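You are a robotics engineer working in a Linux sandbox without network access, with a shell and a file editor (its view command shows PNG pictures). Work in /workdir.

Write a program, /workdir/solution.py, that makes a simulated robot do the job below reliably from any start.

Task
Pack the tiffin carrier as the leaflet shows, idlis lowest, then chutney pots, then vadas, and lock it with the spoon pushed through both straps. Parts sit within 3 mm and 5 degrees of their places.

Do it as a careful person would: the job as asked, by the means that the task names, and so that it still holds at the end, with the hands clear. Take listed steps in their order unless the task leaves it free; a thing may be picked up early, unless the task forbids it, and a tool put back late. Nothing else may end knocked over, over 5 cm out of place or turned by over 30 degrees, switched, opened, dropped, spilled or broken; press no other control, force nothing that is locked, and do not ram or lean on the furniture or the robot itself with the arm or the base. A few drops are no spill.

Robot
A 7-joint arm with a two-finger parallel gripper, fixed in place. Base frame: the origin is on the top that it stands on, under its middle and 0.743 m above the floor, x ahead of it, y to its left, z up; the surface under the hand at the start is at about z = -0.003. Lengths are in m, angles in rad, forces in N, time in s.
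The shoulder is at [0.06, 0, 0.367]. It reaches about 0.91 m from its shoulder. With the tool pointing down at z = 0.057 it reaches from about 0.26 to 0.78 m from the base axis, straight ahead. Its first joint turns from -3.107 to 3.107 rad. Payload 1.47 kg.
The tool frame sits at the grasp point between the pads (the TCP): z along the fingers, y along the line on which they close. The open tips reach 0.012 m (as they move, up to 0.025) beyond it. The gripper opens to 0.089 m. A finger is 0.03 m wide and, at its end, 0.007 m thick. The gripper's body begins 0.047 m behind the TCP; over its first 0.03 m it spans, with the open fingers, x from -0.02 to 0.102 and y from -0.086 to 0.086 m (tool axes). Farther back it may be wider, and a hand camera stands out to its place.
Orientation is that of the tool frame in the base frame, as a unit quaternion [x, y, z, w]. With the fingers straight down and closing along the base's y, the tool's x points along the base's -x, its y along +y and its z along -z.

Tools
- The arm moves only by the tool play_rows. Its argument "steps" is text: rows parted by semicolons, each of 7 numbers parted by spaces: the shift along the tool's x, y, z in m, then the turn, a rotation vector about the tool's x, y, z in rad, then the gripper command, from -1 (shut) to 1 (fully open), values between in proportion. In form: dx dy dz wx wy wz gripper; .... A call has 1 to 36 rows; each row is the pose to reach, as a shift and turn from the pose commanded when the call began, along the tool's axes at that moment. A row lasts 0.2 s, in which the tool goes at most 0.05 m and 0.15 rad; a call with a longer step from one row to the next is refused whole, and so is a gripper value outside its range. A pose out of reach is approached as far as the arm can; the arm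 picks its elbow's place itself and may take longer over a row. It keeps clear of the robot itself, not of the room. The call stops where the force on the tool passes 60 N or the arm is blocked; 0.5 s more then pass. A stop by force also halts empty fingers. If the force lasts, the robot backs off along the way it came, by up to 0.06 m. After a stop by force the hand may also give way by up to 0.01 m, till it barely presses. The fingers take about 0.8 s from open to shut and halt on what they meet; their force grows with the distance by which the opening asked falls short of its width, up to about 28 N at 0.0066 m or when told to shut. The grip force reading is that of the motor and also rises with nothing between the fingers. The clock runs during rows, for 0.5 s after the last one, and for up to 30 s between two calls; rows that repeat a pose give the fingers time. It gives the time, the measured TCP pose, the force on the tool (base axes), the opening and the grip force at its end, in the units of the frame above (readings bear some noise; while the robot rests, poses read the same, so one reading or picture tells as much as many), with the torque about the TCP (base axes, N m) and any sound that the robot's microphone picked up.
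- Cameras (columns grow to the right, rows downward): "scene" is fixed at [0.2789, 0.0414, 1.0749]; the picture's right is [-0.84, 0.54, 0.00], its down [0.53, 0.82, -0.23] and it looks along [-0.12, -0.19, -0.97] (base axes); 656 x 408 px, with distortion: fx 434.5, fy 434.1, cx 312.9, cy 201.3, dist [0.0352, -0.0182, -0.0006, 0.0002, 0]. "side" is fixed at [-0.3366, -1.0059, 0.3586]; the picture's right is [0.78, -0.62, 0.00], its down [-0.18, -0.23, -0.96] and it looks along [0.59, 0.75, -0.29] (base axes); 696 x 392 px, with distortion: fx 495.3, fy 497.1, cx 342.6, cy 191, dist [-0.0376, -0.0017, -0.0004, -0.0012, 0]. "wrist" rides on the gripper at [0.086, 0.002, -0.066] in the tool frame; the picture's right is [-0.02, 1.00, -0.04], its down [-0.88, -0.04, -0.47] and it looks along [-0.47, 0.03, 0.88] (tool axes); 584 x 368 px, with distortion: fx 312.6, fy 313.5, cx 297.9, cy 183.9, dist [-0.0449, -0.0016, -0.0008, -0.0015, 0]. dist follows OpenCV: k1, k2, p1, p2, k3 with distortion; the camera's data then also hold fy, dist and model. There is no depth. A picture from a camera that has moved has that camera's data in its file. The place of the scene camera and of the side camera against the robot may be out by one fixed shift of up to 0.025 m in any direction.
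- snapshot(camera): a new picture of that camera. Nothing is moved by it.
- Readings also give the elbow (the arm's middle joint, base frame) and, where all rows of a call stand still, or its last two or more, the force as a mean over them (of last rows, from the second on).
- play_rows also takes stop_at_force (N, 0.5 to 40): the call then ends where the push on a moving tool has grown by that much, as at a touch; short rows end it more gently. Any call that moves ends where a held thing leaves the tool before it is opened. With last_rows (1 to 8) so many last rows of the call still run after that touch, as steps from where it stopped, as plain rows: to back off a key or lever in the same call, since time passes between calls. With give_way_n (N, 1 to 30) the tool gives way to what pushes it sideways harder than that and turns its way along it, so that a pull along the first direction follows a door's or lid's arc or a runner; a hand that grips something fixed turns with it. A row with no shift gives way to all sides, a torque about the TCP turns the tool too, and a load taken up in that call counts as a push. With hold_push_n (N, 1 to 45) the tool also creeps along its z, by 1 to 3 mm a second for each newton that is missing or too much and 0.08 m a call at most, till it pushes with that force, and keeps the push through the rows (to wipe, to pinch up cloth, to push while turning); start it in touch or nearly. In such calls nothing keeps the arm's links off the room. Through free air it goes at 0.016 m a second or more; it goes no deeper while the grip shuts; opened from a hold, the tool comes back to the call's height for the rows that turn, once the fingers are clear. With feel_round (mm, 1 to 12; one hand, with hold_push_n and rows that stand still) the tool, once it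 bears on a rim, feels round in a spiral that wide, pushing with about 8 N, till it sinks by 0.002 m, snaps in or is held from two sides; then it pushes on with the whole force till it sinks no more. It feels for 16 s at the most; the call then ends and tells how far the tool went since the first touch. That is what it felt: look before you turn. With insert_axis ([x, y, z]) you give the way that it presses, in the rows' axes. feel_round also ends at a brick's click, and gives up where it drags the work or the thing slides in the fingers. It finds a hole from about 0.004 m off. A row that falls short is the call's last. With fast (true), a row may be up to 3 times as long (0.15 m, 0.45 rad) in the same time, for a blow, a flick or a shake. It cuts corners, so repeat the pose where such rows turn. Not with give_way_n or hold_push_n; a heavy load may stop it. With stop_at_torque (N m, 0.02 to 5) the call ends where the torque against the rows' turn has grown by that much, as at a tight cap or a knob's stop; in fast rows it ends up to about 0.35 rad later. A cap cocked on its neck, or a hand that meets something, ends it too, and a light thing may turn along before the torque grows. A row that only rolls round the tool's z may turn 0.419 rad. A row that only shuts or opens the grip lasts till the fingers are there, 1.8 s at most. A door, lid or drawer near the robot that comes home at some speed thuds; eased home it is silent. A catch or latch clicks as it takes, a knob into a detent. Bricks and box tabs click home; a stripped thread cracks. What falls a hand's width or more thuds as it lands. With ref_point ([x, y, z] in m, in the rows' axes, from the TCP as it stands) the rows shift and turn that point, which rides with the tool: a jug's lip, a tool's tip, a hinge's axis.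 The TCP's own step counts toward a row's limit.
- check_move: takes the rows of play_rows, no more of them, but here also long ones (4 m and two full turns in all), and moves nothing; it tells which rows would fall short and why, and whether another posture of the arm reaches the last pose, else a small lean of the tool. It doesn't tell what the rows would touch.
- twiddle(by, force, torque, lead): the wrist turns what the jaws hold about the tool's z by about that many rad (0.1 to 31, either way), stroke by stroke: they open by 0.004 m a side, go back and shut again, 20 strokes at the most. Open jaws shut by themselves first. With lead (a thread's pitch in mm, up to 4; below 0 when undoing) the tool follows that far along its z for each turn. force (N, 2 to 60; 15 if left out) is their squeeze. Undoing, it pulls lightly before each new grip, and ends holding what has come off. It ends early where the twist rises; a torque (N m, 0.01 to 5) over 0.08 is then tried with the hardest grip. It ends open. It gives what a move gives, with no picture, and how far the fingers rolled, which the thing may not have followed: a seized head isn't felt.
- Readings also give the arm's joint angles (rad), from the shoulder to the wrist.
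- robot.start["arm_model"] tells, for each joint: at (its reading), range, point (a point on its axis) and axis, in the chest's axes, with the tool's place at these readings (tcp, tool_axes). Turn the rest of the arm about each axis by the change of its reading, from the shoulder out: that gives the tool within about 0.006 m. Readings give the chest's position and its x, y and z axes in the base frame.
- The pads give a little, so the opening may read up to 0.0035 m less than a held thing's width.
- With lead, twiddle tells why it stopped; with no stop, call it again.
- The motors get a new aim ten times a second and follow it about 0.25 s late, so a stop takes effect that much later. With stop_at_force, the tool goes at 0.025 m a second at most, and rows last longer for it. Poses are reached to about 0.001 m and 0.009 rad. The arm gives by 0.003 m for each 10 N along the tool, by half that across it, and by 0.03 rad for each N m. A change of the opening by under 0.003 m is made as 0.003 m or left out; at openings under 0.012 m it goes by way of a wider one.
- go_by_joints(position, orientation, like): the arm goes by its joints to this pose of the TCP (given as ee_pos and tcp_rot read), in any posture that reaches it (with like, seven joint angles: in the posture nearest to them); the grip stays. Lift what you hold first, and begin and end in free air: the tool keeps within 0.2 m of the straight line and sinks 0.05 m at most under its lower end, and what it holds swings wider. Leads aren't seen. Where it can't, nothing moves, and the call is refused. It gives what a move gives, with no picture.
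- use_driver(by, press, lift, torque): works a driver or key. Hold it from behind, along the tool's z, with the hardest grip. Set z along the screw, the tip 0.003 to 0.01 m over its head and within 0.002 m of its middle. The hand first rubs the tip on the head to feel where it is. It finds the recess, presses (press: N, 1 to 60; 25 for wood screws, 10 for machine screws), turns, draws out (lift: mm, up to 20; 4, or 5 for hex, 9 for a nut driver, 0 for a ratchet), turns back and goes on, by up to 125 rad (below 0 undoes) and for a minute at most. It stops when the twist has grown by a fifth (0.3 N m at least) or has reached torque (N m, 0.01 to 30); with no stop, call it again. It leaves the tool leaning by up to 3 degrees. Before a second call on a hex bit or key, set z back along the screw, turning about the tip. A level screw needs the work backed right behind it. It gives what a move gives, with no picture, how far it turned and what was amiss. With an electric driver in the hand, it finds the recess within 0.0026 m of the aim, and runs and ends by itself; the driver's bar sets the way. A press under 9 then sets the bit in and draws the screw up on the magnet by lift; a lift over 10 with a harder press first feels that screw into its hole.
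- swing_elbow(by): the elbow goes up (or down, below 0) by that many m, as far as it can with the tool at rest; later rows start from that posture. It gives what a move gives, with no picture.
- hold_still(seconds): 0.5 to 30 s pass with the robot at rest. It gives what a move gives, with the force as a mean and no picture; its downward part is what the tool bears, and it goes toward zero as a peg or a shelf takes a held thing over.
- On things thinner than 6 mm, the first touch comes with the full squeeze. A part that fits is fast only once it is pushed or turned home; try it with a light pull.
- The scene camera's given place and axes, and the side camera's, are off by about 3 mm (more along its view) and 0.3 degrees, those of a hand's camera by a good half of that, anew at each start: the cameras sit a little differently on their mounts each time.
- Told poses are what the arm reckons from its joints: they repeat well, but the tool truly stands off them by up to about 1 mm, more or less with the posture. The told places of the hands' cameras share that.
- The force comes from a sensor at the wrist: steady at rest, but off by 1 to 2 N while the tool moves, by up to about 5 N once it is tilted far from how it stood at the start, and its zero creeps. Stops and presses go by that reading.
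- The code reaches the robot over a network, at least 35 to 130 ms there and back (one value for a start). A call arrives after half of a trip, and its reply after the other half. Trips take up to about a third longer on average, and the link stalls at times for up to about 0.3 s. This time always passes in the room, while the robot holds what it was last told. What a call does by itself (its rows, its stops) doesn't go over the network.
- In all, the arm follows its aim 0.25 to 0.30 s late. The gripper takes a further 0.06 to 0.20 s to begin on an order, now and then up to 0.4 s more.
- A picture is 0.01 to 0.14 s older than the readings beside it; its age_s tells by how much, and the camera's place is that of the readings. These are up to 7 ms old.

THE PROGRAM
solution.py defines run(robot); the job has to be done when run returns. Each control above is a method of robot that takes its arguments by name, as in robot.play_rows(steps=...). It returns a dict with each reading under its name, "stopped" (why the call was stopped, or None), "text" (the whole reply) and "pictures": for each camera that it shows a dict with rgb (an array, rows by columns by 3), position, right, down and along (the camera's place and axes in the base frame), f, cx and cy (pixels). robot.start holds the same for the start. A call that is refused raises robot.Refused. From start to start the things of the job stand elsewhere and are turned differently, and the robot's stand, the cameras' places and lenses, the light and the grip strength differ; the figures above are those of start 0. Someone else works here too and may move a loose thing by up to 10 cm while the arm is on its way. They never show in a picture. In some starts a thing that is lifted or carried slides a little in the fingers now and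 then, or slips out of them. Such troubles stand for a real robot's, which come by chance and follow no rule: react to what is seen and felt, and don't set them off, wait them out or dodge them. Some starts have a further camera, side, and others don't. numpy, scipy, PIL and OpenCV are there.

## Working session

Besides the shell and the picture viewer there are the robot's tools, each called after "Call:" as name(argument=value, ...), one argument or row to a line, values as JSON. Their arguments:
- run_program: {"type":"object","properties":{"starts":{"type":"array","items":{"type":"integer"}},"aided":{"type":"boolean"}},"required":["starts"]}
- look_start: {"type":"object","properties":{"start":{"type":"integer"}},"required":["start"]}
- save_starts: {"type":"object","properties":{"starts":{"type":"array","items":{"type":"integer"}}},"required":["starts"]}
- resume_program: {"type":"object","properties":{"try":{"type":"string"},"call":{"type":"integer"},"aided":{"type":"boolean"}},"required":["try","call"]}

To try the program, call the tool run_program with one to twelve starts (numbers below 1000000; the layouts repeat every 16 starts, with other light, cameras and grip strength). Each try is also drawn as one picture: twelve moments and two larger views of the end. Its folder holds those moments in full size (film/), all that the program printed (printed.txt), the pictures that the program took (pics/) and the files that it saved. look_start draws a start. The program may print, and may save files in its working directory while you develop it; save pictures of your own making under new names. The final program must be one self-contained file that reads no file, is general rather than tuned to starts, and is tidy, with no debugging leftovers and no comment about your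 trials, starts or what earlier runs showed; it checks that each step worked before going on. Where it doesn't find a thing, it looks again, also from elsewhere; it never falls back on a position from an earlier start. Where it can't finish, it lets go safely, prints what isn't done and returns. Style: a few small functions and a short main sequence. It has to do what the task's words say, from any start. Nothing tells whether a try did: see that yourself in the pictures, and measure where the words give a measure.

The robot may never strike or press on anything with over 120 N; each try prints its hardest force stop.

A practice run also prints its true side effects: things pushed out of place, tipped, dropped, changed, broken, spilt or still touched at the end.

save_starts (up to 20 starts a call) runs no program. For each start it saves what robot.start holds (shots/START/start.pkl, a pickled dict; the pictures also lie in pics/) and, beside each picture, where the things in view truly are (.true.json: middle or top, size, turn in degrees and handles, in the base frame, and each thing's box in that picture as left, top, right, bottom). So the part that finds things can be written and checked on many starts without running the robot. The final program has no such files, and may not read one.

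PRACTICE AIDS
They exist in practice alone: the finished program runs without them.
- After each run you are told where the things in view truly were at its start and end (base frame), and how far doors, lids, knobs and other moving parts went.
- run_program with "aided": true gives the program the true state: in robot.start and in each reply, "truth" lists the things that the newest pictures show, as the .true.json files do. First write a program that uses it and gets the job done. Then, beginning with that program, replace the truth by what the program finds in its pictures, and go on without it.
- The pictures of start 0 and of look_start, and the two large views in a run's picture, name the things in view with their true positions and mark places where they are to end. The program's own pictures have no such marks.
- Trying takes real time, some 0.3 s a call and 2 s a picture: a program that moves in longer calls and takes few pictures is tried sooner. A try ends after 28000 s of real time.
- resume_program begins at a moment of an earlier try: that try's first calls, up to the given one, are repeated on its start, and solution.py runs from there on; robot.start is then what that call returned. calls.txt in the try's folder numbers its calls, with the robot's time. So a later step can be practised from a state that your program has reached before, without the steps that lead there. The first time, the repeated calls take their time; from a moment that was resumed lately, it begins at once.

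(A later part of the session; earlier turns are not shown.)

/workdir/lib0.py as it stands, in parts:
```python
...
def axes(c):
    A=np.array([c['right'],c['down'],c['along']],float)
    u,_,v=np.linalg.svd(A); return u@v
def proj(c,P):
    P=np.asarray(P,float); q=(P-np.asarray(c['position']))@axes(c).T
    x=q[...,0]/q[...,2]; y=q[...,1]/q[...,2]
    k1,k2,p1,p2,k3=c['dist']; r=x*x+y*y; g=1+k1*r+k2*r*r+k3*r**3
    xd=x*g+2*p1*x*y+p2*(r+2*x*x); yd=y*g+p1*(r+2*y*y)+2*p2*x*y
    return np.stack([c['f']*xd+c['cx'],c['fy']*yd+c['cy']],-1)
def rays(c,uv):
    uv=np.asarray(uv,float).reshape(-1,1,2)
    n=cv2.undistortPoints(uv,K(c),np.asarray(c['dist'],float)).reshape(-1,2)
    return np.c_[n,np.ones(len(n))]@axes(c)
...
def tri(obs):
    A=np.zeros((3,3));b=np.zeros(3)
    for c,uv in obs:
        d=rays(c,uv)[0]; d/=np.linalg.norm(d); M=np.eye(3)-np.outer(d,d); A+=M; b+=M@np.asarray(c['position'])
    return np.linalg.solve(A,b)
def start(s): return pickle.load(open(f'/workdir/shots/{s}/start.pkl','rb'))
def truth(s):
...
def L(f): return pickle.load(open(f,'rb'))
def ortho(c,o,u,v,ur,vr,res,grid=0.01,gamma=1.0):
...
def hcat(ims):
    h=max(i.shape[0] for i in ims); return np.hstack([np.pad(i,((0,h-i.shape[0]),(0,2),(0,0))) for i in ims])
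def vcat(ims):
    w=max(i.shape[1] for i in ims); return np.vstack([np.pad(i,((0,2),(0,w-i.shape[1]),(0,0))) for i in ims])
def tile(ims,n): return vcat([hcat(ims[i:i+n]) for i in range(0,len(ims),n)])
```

View /workdir/v/a.png

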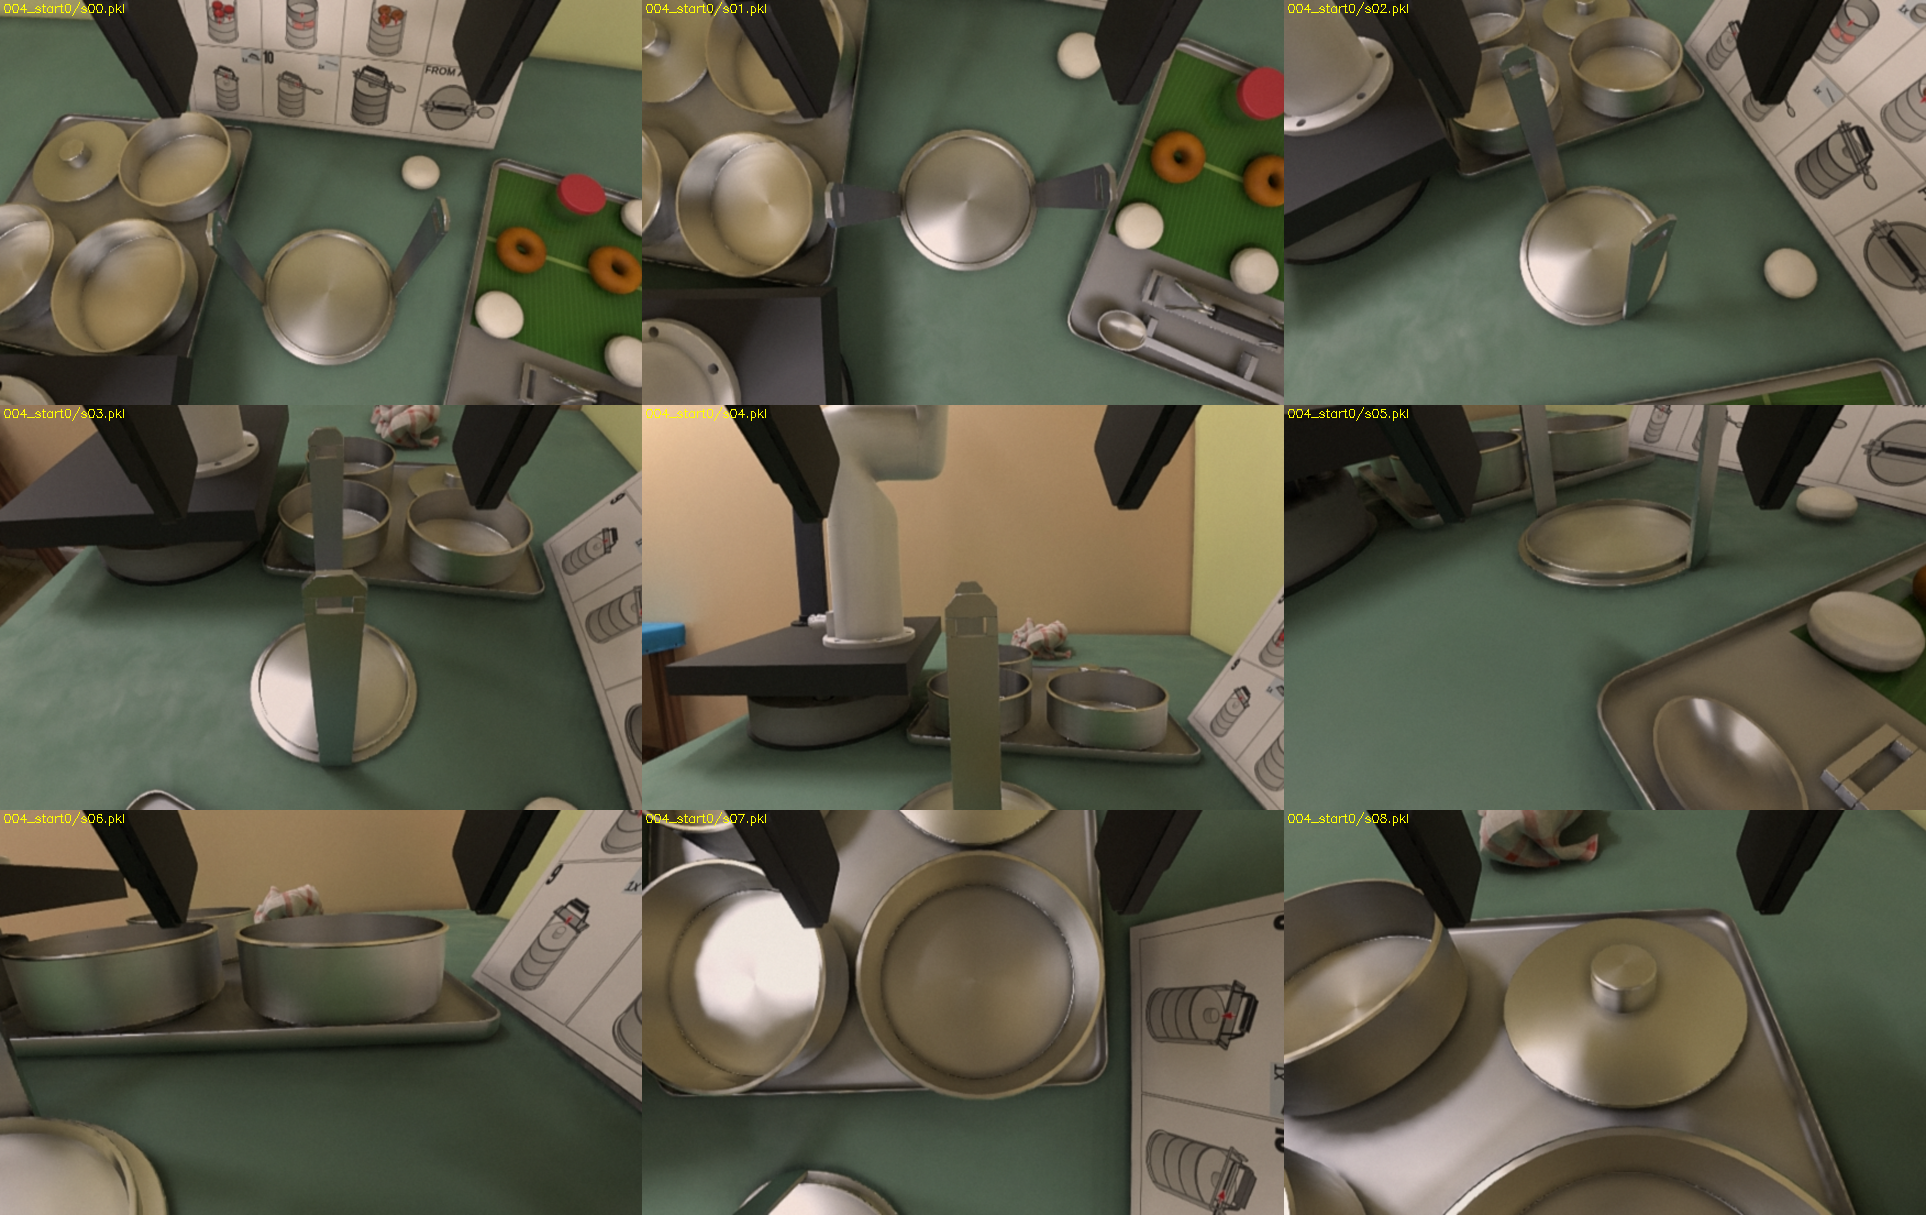

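View /workdir/v/b.png

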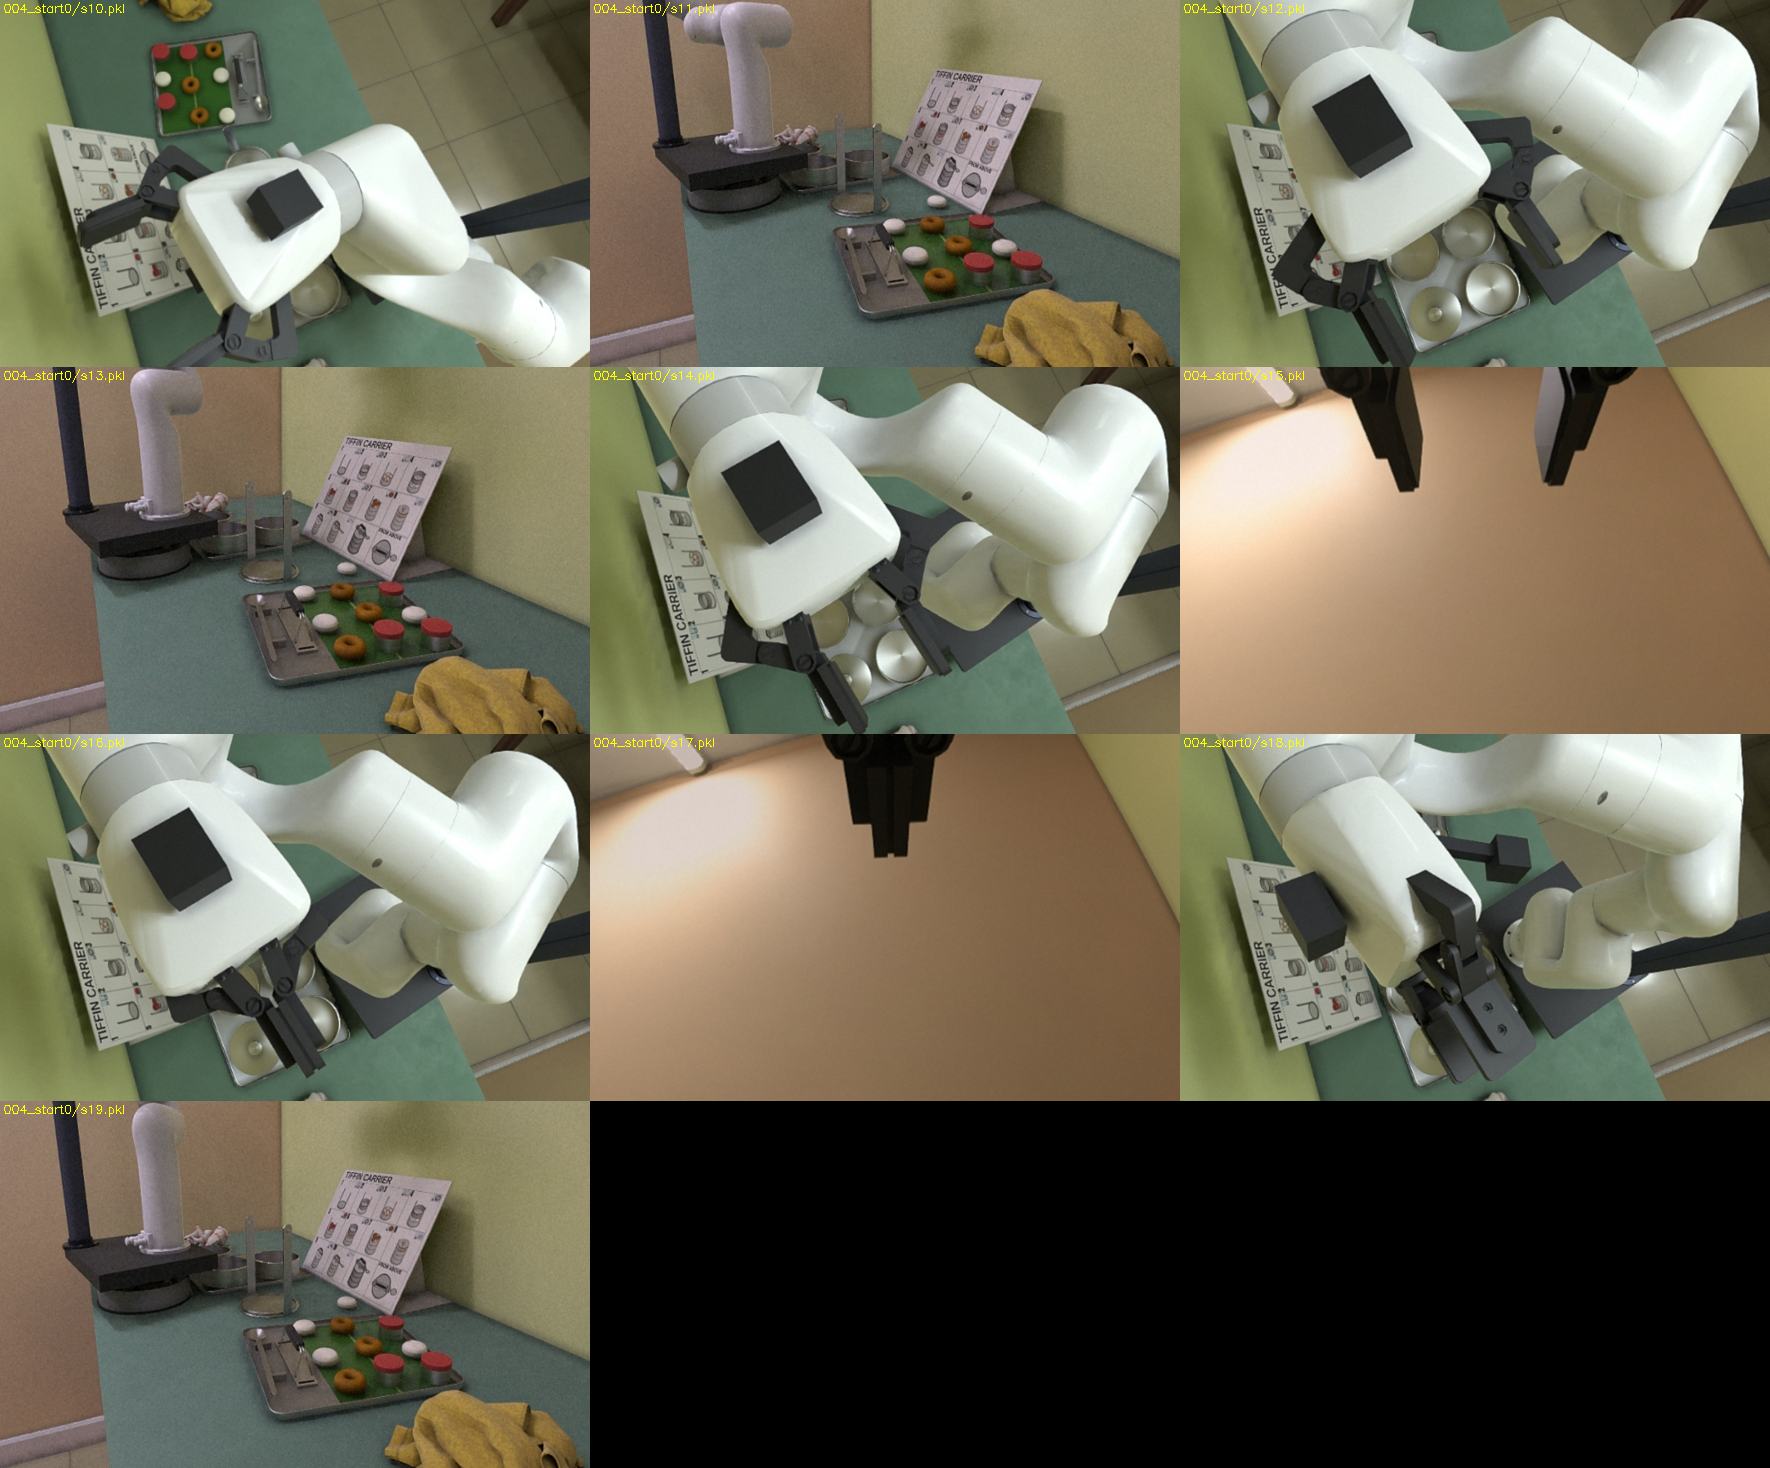

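```bash
cd /workdir; rm v/a.png v/b.png; python3 -c "
from lib0 import *
from scipy.optimize import least_squares
c=dict(start(0)['pictures']['scene']); T=[t for t in json.load(open(f'shots/0/pics/000_scene.true.json'))['things'] if t['name'] not in ('tiffin frame','tiffin handle')]
p0=c['position'].copy()
def res(x):
    c['position']=p0+x; r=[]
    for t in T:
        a=np.linspace(0,6.28,60); R=t['size'][0]/2
        zs=t['foot_top_z'] if t['name'] in('tiffin tin','chutney pot') else [t['centre'][2] if 'lid' not in t['name'] else 0.008]
        P=np.vstack([np.c_[t['centre'][0]+R*np.cos(a),t['centre'][1]+R*np.sin(a),0*a+z] for z in zs]); u=proj(c,P)
        r+=list(np.r_[u.min(0),u.max(0)]-t['box'])
    return r
o=least_squares(res,np.zeros(3)); print(o.x,np.std(o.fun)); sh=o.x
ims=[]
for n in (14,16):
    c=L(f'runs/004_start0/s{n}.pkl'); R=Rot.from_quat(c['rot']).as_matrix(); c['position']=c['position']+sh
    ims.append(ortho(c,c['ee']-0.008*R[:,0],R[:,1],R[:,2],(-0.08,0.08),(-0.2,0.04),0.00035,gamma=0.6))
ims.append(cv2.resize(((L(f'runs/004_start0/s18.pkl')['rgb'][:400,:400,::-1]/255.)**.6*255).astype(np.uint8),None,fx=1.7,fy=1.7))
cv2.imwrite('v/a.png',hcat(ims))
"
```

```text
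[ 0.00322208 -0.00468921 -0.02745967] 0.684685850659629
```

View /workdir/v/a.png

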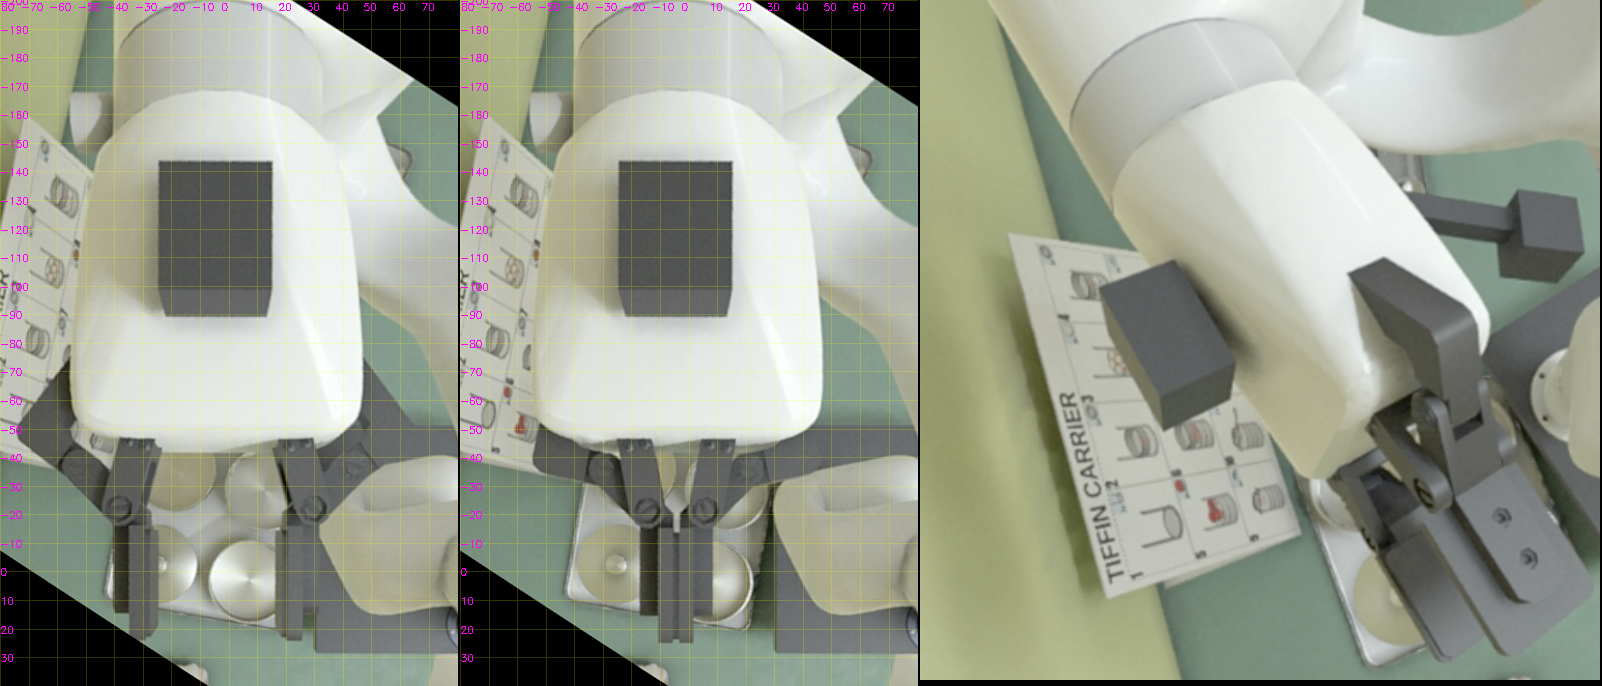

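```bash
cd /workdir; python3 -c "
from lib0 import *
sh=np.array([ 0.00322208,-0.00468921,-0.02745967])
def toolcam(c,ee,q):
    R=Rot.from_quat(q).as_matrix(); c=dict(c); c['position']=(c['position']-ee)@R
    for k in('right','down','along'): c[k]=c[k]@R
    return c
C={}
for n in (10,14,18):
    c=L(f'runs/004_start0/s{n}.pkl'); c['position']=c['position']+sh; C[n]=toolcam(c,c['ee'],c['rot'])
k=1/0.9
for a,b,cc in [((247,203),(822-590,513-367),None),((269,240),(764-590,544-367),None),((299,169),(779-590,441-367),(1175,260)),((323,207),(721-590,472-367),(1100,287))]:
    o=[(C[10],np.array(a)*k),(C[14],np.array(b)*k)]
    if cc: o.append((C[18],((cc[0]-920)/1.7,cc[1]/1.7)))
    print(np.round(tri(o)*1000,1))
ims=[]
for s in (0,1,8,13):
    d=start(s); c=toolcam(d['pictures']['wrist'],d['ee_pos'],d['tcp_rot'])
    print(s,np.round(c['position'],4),np.round(c['along'],3),np.round(c['right'],3),d['finger_gap'])
    im=cv2.resize(((c['rgb'][...,::-1]/255.)**.5*255).astype(np.uint8),None,fx=3,fy=3,interpolation=cv2.INTER_CUBIC)
    for sg in(-1,1):
        for x in (-.015,.015):
            for y in (0.04435,0.0505):
                for z in (0.012,-0.01):
                    u=proj(c,[x,sg*y,z]); cv2.circle(im,tuple(np.round((u+.5)*3-.5).astype(int)),2,(0,0,255),-1)
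    for sg in(-1,1):
        u=(proj(c,[0,sg*0.046,0.003])*3).astype(int); ims.append(im[u[1]-190:u[1]+150,max(0,u[0]-190):u[0]+190])
cv2.imwrite('v/a.png',tile(ims,4))
"
```

```text
[-78.9   2.7 -57.3]
[-17.6  -4.7 -87. ]
[ -38.5   -1.4 -123.4]
[ -53.    -0.6 -118.3]
0 [ 0.0864  0.0021 -0.068 ] [-0.474  0.029  0.88 ] [-0.019  0.999 -0.043] 0.0887
1 [ 0.0954  0.0027 -0.0717] [-0.515  0.017  0.857] [ 0.022  1.    -0.006] 0.0888
8 [ 0.0865  0.0022 -0.0661] [-0.574 -0.068  0.816] [-0.02   0.998  0.068] 0.0888
13 [ 0.0856  0.0012 -0.0697] [-0.445  0.07   0.893] [ 0.013  0.997 -0.072] 0.0889
```

View /workdir/v/a.png

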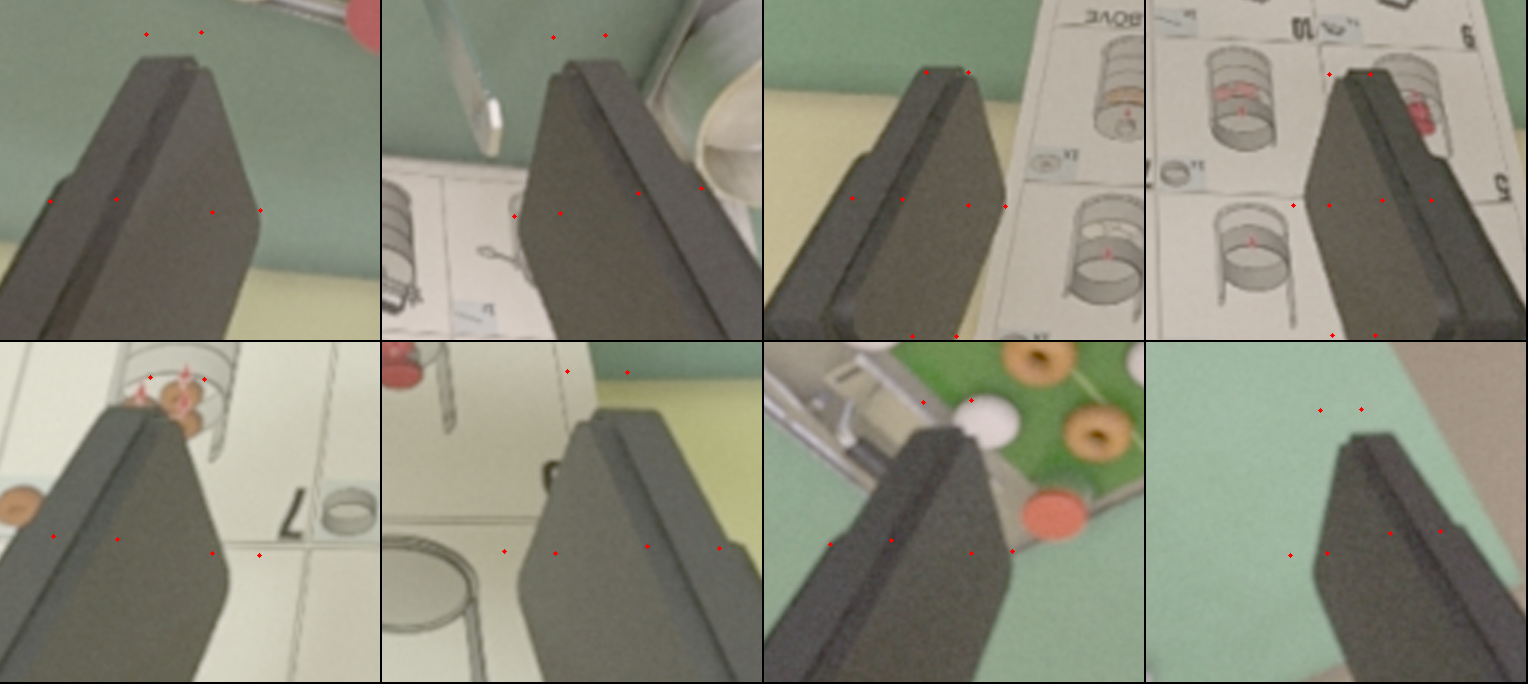

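```bash
cd /workdir; cat >> lib0.py <<'EOF'
from scipy.optimize import least_squares
import os,glob
def toolcam(c,ee,q):
    R=Rot.from_quat(q).as_matrix(); c=dict(c); c['position']=(c['position']-ee)@R
    for k in('right','down','along'): c[k]=c[k]@R
    return c
def allstarts(): return [s for s in sorted(map(int,os.listdir('/workdir/shots'))) if os.path.exists(f'/workdir/shots/{s}/start.pkl')]
def samp(im,u):
    sh=u.shape[:-1]; u=u.reshape(-1,u.shape[-2],2).astype(np.float32) if u.ndim>2 else u[None].astype(np.float32)
    r=cv2.remap(im,u[...,0],u[...,1],cv2.INTER_LINEAR,borderMode=cv2.BORDER_REPLICATE)
    return r.reshape(sh+im.shape[2:])
def edges(c,P,T,w):
    im=c.setdefault('fl',cv2.GaussianBlur(c['rgb'].astype(np.float32),(0,0),0.7))
    u=proj(c,P); t=proj(c,P+1e-4*T)-u; n=np.c_[-t[:,1],t[:,0]]; n/=np.linalg.norm(n,axis=1)[:,None]
    s=np.arange(-w-1,w+1.01,0.25); pr=samp(im,u[:,None]+s[None,:,None]*n[:,None])
    g=np.linalg.norm(pr[:,4:]-pr[:,:-4],axis=2); g=cv2.GaussianBlur(g,(5,1),1.2); s=s[2:-2]
    i=np.argmax(g[:,2:-2],1)+2; k=np.arange(len(u)); a,b,e=g[k,i-2],g[k,i],g[k,i+2]
    off=s[i]+0.5*np.clip(0.5*(a-e)/np.minimum(a-2*b+e,-1e-6),-1,1)
    H,W=im.shape[:2]; ok=(u[:,0]>3)&(u[:,1]>3)&(u[:,0]<W-4)&(u[:,1]<H-4)
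    return u+off[:,None]*n,n,np.minimum(b/6,1)*ok
EOF
cat > fcal.py <<'EOF'
from lib0 import *
def tipz(gap): return np.sqrt(0.055**2-(gap/2-0.009)**2)-0.0300
def fmodel(m,gap):
    g=gap/2; t=tipz(gap); P=[];T=[]
    for sg in(-1,1):
        for a,b,n in [((-.010,g+m[0],t+m[1]),(.010,g+m[0],t+m[1]),12),((-m[2],g+m[0],t-.008),(-m[2],g+m[0],t-.03),12),((m[3],g+m[4],t-.007),(m[3],g+m[4],t-.016),8),((.0145,g+.0025,t+m[5]),(.0145,g+.005,t+m[5]),4)]:
            a=np.array(a)*[1,sg,1];b=np.array(b)*[1,sg,1]; P.append(np.linspace(a,b,n)); T.append(np.tile((b-a)/np.linalg.norm(b-a),(n,1)))
    return np.vstack(P),np.vstack(T)
M0=np.array([0,-0.001,.015,.016,.0065,-0.0012])
def fcal(c,gap,m=M0):
    P,T=fmodel(m,gap)
    im=cv2.GaussianBlur(np.log(c['rgb'].astype(np.float32).max(2)+10),(0,0),1.5)
    u=proj(c,P); t=proj(c,P+1e-4*T)-u; n=np.c_[-t[:,1],t[:,0]]; n/=np.linalg.norm(n,axis=1)[:,None]
    mid=proj(c,np.c_[0*P[:,0],np.sign(P[:,1])*(gap/2+.003),0*P[:,0]+tipz(gap)-.015]); n*=np.sign(((u-mid)*n).sum(1))[:,None]
    G=np.stack(np.meshgrid(*[np.arange(-.007,.0071,.0007)]*3),-1).reshape(-1,3)
    U=proj(c,P[None]-G[:,None]); sc=np.clip(samp(im,U+2*n)-samp(im,U-2*n),-.3,.3).mean(1)
    x=G[sc.argmax()]
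    for w in(4,2):
        e,n,wt=edges(c,P-x,T,w)
        o=least_squares(lambda x:((proj(c,P-x)-e)*n).sum(1)*wt,x,loss='cauchy',f_scale=0.5,x_scale=1e-3); x=o.x
    return x,(e,n,wt),np.median(abs(o.fun))
if __name__=='__main__':
    D=[]
    for s in allstarts():
        d=start(s); D.append((toolcam(d['pictures']['wrist'],d['ee_pos'],d['tcp_rot']),d['finger_gap']))
    m=M0
    for it in range(2):
        R=[fcal(c,g,m) for c,g in D]
        def res(v):
            X=v[6:].reshape(-1,3)
            return np.concatenate([((proj(c,fmodel(v[:6],g)[0]-x)-r[1][0])*r[1][1]).sum(1)*r[1][2] for (c,g),x,r in zip(D,X,R)]+[X.ravel()/0.002*0.3,(v[:6]-M0)/np.array([.0003,.002,.0003,.0003,.002,.002])*.3])
        o=least_squares(res,np.r_[m,np.ravel([r[0] for r in R])],x_scale=1e-3,loss='soft_l1',f_scale=0.7); m=o.x[:6]; X=o.x[6:].reshape(-1,3)
        print(np.round(m*1000,2),X.mean(0)*1000,X.std(0)*1000,np.median(abs(o.fun)))
    print(np.round(X[:12]*1000,1),np.round([r[2] for r in R],2))
    print(np.array([c['position'] for c,g in D]).min(0),np.array([c['position'] for c,g in D]).max(0),[ (min(v),max(v)) for v in zip(*[(c['f'],c['along'][0],c['along'][1]) for c,g in D])])
EOF
python3 fcal.py
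```

```text
[ 0.43 -1.98 14.94 15.63  7.5  -1.8 ] [-0.29006209 -0.01387177  0.06217071] [1.42578753 1.07901396 1.48538026] 0.11290009990669382
[ 0.42 -1.99 14.89 15.66  7.5  -1.77] [-0.25277497 -0.01128014  0.06375509] [1.4277731  1.08023763 1.48525633] 0.1133926784037319
[[ 3.2 -0.1 -1.9]
 [-0.6 -0.9 -2.9]
 [ 2.  -0.2 -2.2]
 [ 0.  -0.6  0.7]
 [ 1.4  1.2 -1.7]
 [-1.8  0.5  1.7]
 [-0.4  1.2  0.5]
 [-0.4  0.9  3. ]
 [-0.7  0.8 -1.1]
 [-0.1  0.7  1.2]
 [-2.4  0.6 -1.3]
 [ 0.  -1.8  1.5]] [0.14 0.06 0.13 0.11 0.08 0.13 0.08 0.18 0.09 0.17 0.06 0.24 0.1  0.07
 0.08 0.09 0.07 0.16 0.1  0.22 0.08 0.15 0.06 0.12 0.05 0.16 0.16 0.07
 0.11 0.06 0.11 0.13 0.21 0.09]
[ 0.0837     -0.00557759 -0.0722    ] [ 0.0954053  0.0048    -0.0656   ] [(242.3, 328.5), (np.float64(-0.5902132196867802), np.float64(-0.44473137574899413)), (np.float64(-0.0693), np.float64(0.07026862425100601))]
```

```bash
cd /workdir; cat > ba.py <<'EOF'
from lib0 import *
import sys,itertools
def ba(C,verbose=True):
    sift=cv2.SIFT_create(contrastThreshold=0.02,enable_precise_upscale=True); F=[]
    for c in C:
        k,d=sift.detectAndCompute(cv2.cvtColor(c['rgb'],cv2.COLOR_RGB2GRAY),None); r=rays(c,[q.pt for q in k]); F.append((r/np.linalg.norm(r,axis=1)[:,None],d))
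    M=[]
    for i,j in itertools.combinations(range(len(C)),2):
        b=C[j]['position']-C[i]['position']
        if np.linalg.norm(b)<0.03: continue
        for m,n in cv2.BFMatcher().knnMatch(F[i][1],F[j][1],k=2):
            if m.distance<0.75*n.distance:
                a,e=F[i][0][m.queryIdx],F[j][0][m.trainIdx]; x=np.cross(a,e)
                if np.linalg.norm(x)<0.05: continue
                t=np.linalg.lstsq(np.c_[a,-e],b,rcond=None)[0]
                if abs(x@b)/np.linalg.norm(x)<0.008 and t.min()>0.15 and t.max()<0.9: M.append((i,j,*a,*e,t.mean()))
    M=np.array(M); I,J=M[:,0].astype(int),M[:,1].astype(int)
    Rt=Rot.from_quat([c['rot'] for c in C]); P=np.array([c['position'] for c in C])
    def res(v):
        p=P+Rt.apply(v[:3])+v[6:].reshape(-1,6)[:,:3]; w=Rt.apply(v[3:6])+v[6:].reshape(-1,6)[:,3:]
        a=M[:,2:5]+np.cross(w[I],M[:,2:5]); e=M[:,5:8]+np.cross(w[J],M[:,5:8]); x=np.cross(a,e)
        r=(x*(p[J]-p[I])).sum(1)/np.linalg.norm(x,axis=1)/M[:,8]*300/0.4
        r=np.sign(r)*np.sqrt(2*np.log1p(r*r/2))
        return np.r_[r,v[:3]/0.005,v[3:6]/0.004,(v[6:].reshape(-1,6)/np.array([.0002]*3+[.0005]*3)).ravel()]
    o=least_squares(res,np.zeros(6+6*len(C)),x_scale=1e-3); sd=np.sqrt(np.diag(np.linalg.inv(o.jac.T@o.jac)))
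    if verbose: print(len(M),'t',np.round(o.x[:3]*1000,2),'r(mrad)',np.round(o.x[3:6]*1000,2),'sd',np.round(sd[:6]*1000,2),np.median(abs(o.fun[:len(M)])))
    return o.x[:6],sd[:6]
if __name__=='__main__':
    ba([L(f) for f in sys.argv[1:]])
EOF
python3 ba.py runs/004_start0/s0?.pkl
```

```text
495 t [ 2.98 -0.    0.01] r(mrad) [ 2.58 -1.39 -1.73] sd [0.29 0.35 0.43 0.71 0.7  0.76] 0.5590426784832296
```

```bash
cd /workdir; python3 -c "
from fcal import *
for n in list(range(10))+[15,17]:
    c=L(f'runs/004_start0/s{n:02d}.pkl'); t=toolcam(c,c['ee'],c['rot']); g={15:0.0452,17:0}.get(n,0.0887); x,_,r=fcal(t,g,np.array([ 0.42,-1.99,14.89,15.66,7.5,-1.77])/1000)
    print(n,np.round(t['position']*1000,1),np.round(t['along'],4),np.round(x*1000,2),np.round((t['position']+x)*1000,2),round(r,2))
"
```

```text
0 [ 86.2   2.4 -68. ] [-0.4739  0.0289  0.8801] [ 3.41 -0.41 -1.88] [ 89.61   1.96 -69.89] 0.12
1 [ 86.3   2.4 -67.9] [-0.4745  0.028   0.8798] [ 3.33 -0.31 -1.92] [ 89.65   2.09 -69.82] 0.11
2 [ 86.    2.3 -67.9] [-0.4738  0.0276  0.8802] [ 3.51 -0.24 -1.96] [ 89.54   2.09 -69.85] 0.08
3 [ 86.3   2.4 -67.8] [-0.4736  0.0283  0.8803] [ 3.28 -0.33 -2.24] [ 89.57   2.05 -70.01] 0.09
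4 [ 86.5   2.2 -68.2] [-0.4736  0.0297  0.8803] [ 3.08 -0.3  -1.73] [ 89.59   1.89 -69.95] 0.15
5 [ 86.2   1.9 -68.6] [-0.4727  0.0274  0.8809] [ 3.26  0.16 -1.46] [ 89.5    2.11 -70.02] 0.06
6 [ 86.8   1.9 -67.5] [-0.4729  0.0307  0.8806] [ 2.77 -0.22 -2.44] [ 89.56   1.67 -69.97] 0.1
7 [ 86.3   1.9 -68.1] [-0.475   0.0283  0.8795] [ 3.39  0.14 -1.71] [ 89.72   2.03 -69.77] 0.12
8 [ 86.    2.4 -67.6] [-0.475   0.0287  0.8795] [ 3.63 -0.53 -2.17] [ 89.65   1.87 -69.74] 0.05
9 [ 86.3   2.1 -68. ] [-0.4742  0.0278  0.8799] [ 3.35 -0.09 -1.88] [ 89.64   2.06 -69.87] 0.04
15 [ 86.    2.1 -68. ] [-0.4727  0.031   0.8806] [ 4.22 -0.47 -3.03] [ 90.22   1.63 -71.03] 0.16
17 [ 86.    2.1 -68. ] [-0.4727  0.0311  0.8807] [ 10.03  -1.19 -10.18] [ 96.03   0.91 -78.18] 0.32
```

```bash
cd /workdir; cat >> lib0.py <<'EOF'
def fix0(c):
    "start-0 mount correction"
    c=dict(c); A=axes(c); At=np.array([[-0.019,0.999,-0.043],[-0.880,-0.037,-0.473],[-0.474,0.0285,0.880]]); u,_,v=np.linalg.svd(At); R=A.T@(u@v)
    c['position']=np.array(c['position'])+R@np.array([3.0,-0.1,-0.4])/1000; W=Rot.from_rotvec(R@np.array([2.58,-1.39,-1.73])/1000)
    c['right'],c['down'],c['along']=W.apply(A); return c
def LP(f):
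    c=json.load(open(f+'.json')); c['rgb']=cv2.imread(f+'.png')[...,::-1].copy()
    for k in ('position','right','down','along','dist'): c[k]=np.array(c[k])
    return c
EOF
python3 -c "
from lib0 import *
C=[fix0(L(f'runs/004_start0/s{n:02d}.pkl')) for n in range(10)]
y=np.radians(92); u=np.array([np.cos(y),np.sin(y),0]); v=np.array([-u[1],u[0],0]); Z=np.array([0,0,1.]); o=np.array([.207,-.243,0])
ims=[ortho(C[1],o+Z*0.184,u,-v,(-.08,-.05),(-.02,.02),.0001,.005),ortho(C[1],o+Z*0.184,u,-v,(.05,.08),(-.02,.02),.0001,.005),ortho(C[4],o-u*.0715,-v,-Z,(-.02,.02),(-.19,-.15),.0001,.005),ortho(C[3],o-u*.0715,-v,-Z,(-.02,.02),(-.19,-.15),.0001,.005),
ortho(C[1],o+Z*0.002,u,-v,(-.08,.08),(-.08,.08),.00035),ortho(C[7],[.359,-.068,.05],[1,0,0],[0,-1,0],(-.075,.075),(-.075,.075),.00033),ortho(C[6],[.359,-.068,0],[np.sin(1.4),-np.cos(1.4),0],-Z,(.02,.08),(-.06,.01),.00015,.005,0.6)]
cv2.imwrite('v/a.png',tile(ims,4))
"
```

```text
(no output)
```

View /workdir/v/a.png

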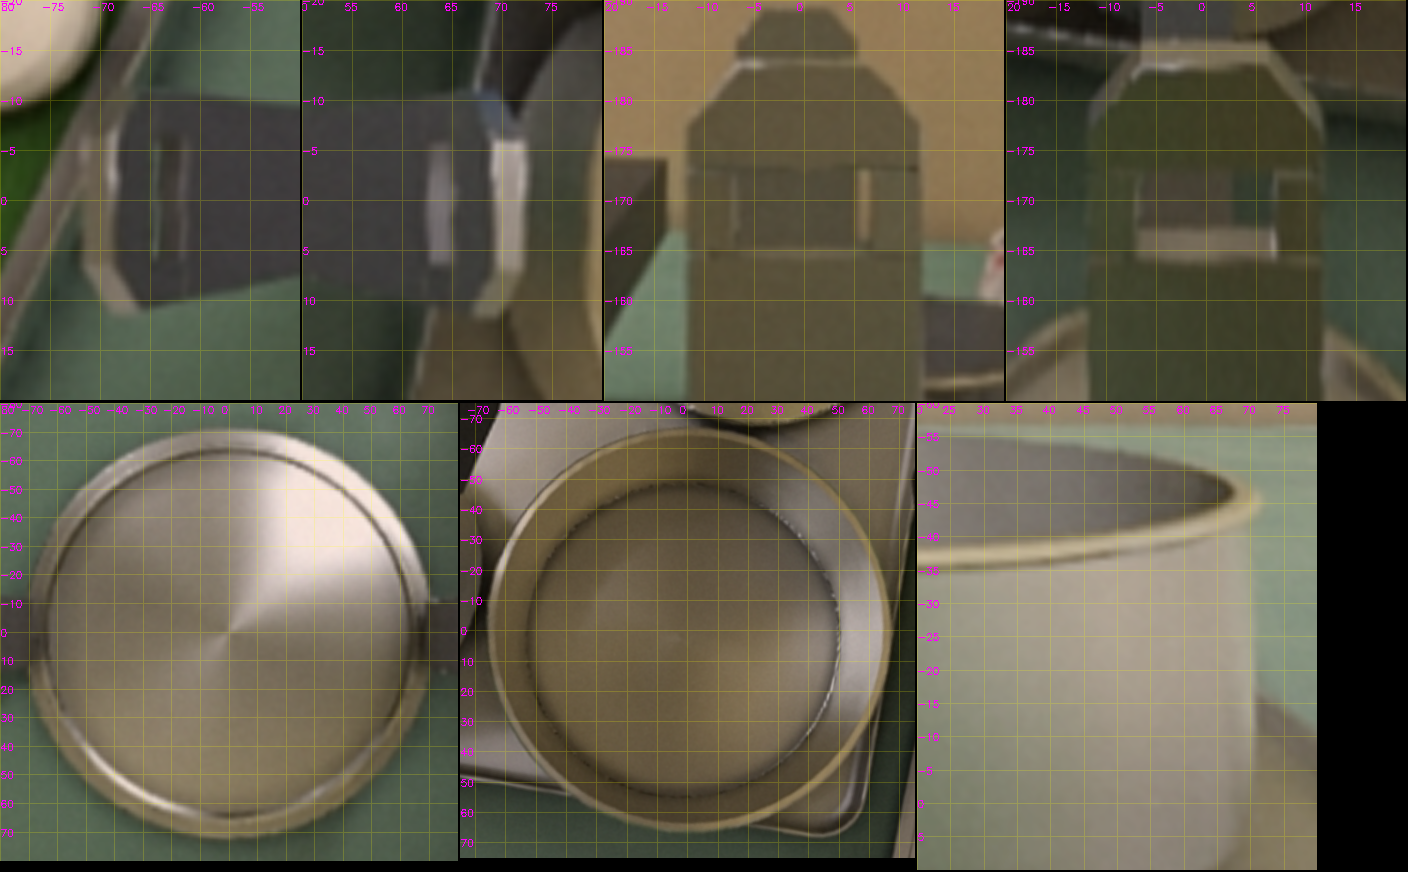

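```bash
cd /workdir; python3 -c "
from lib0 import *
C=[fix0(LP(f'runs/002_start0/pics/0{n}_wrist')) for n in (21,23,25)]
def px(x,y,i): return (583-((x-934*(i%2)+.5)/1.6-.5), 367-((y-589*(i//2)+.5)/1.6-.5))
for nm,p in dict(tip=[(815,402),None,(756,917)],bowlend=[(179,385),(1034,418),(208,903)],neck=[(315,385),(1211,408),(325,906)],gripL=[(387,218),(1319,232),(378,761)],gripR=[(606,211),(1554,226),(599,755)],pl=[(305,317),(1215,361),(305,827)],pr=[(690,301),(1667,349),(668,817)]).items():
    print(nm,np.round(tri([(C[i],px(*q,i)) for i,q in enumerate(p) if q])*1000,1))
Z=np.array([0,0,1.])
def uv(y):
    y=np.radians(y); u=np.array([np.cos(y),np.sin(y),0]); return u,np.array([u[1],-u[0],0])
ims=[ortho(C[2],[.084,-.494,.0052],*uv(67),(-.085,.085),(-.024,.024),.00012,.005,.8),ortho(C[2],[.084,-.494,.046],*uv(67),(-.085,.085),(-.012,.012),.00012,.005,.8)]
for i in (2,0): ims.append(ortho(C[i],[.034,-.473,.016],*uv(64),(-.115,.115),(-.024,.024),.00016,.005,.8))
cv2.imwrite('v/a.png',vcat(ims))
"
```

```text
tip [ -15.4 -572.8   11.9]
bowlend [  87.4 -362.8   12.3]
neck [  64.  -412.2   17. ]
gripL [ 100.2 -458.4   46.1]
gripR [  69.4 -530.1   45.3]
pl [  99.6 -414.8    6.1]
pr [  38.  -559.6    6.1]
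```

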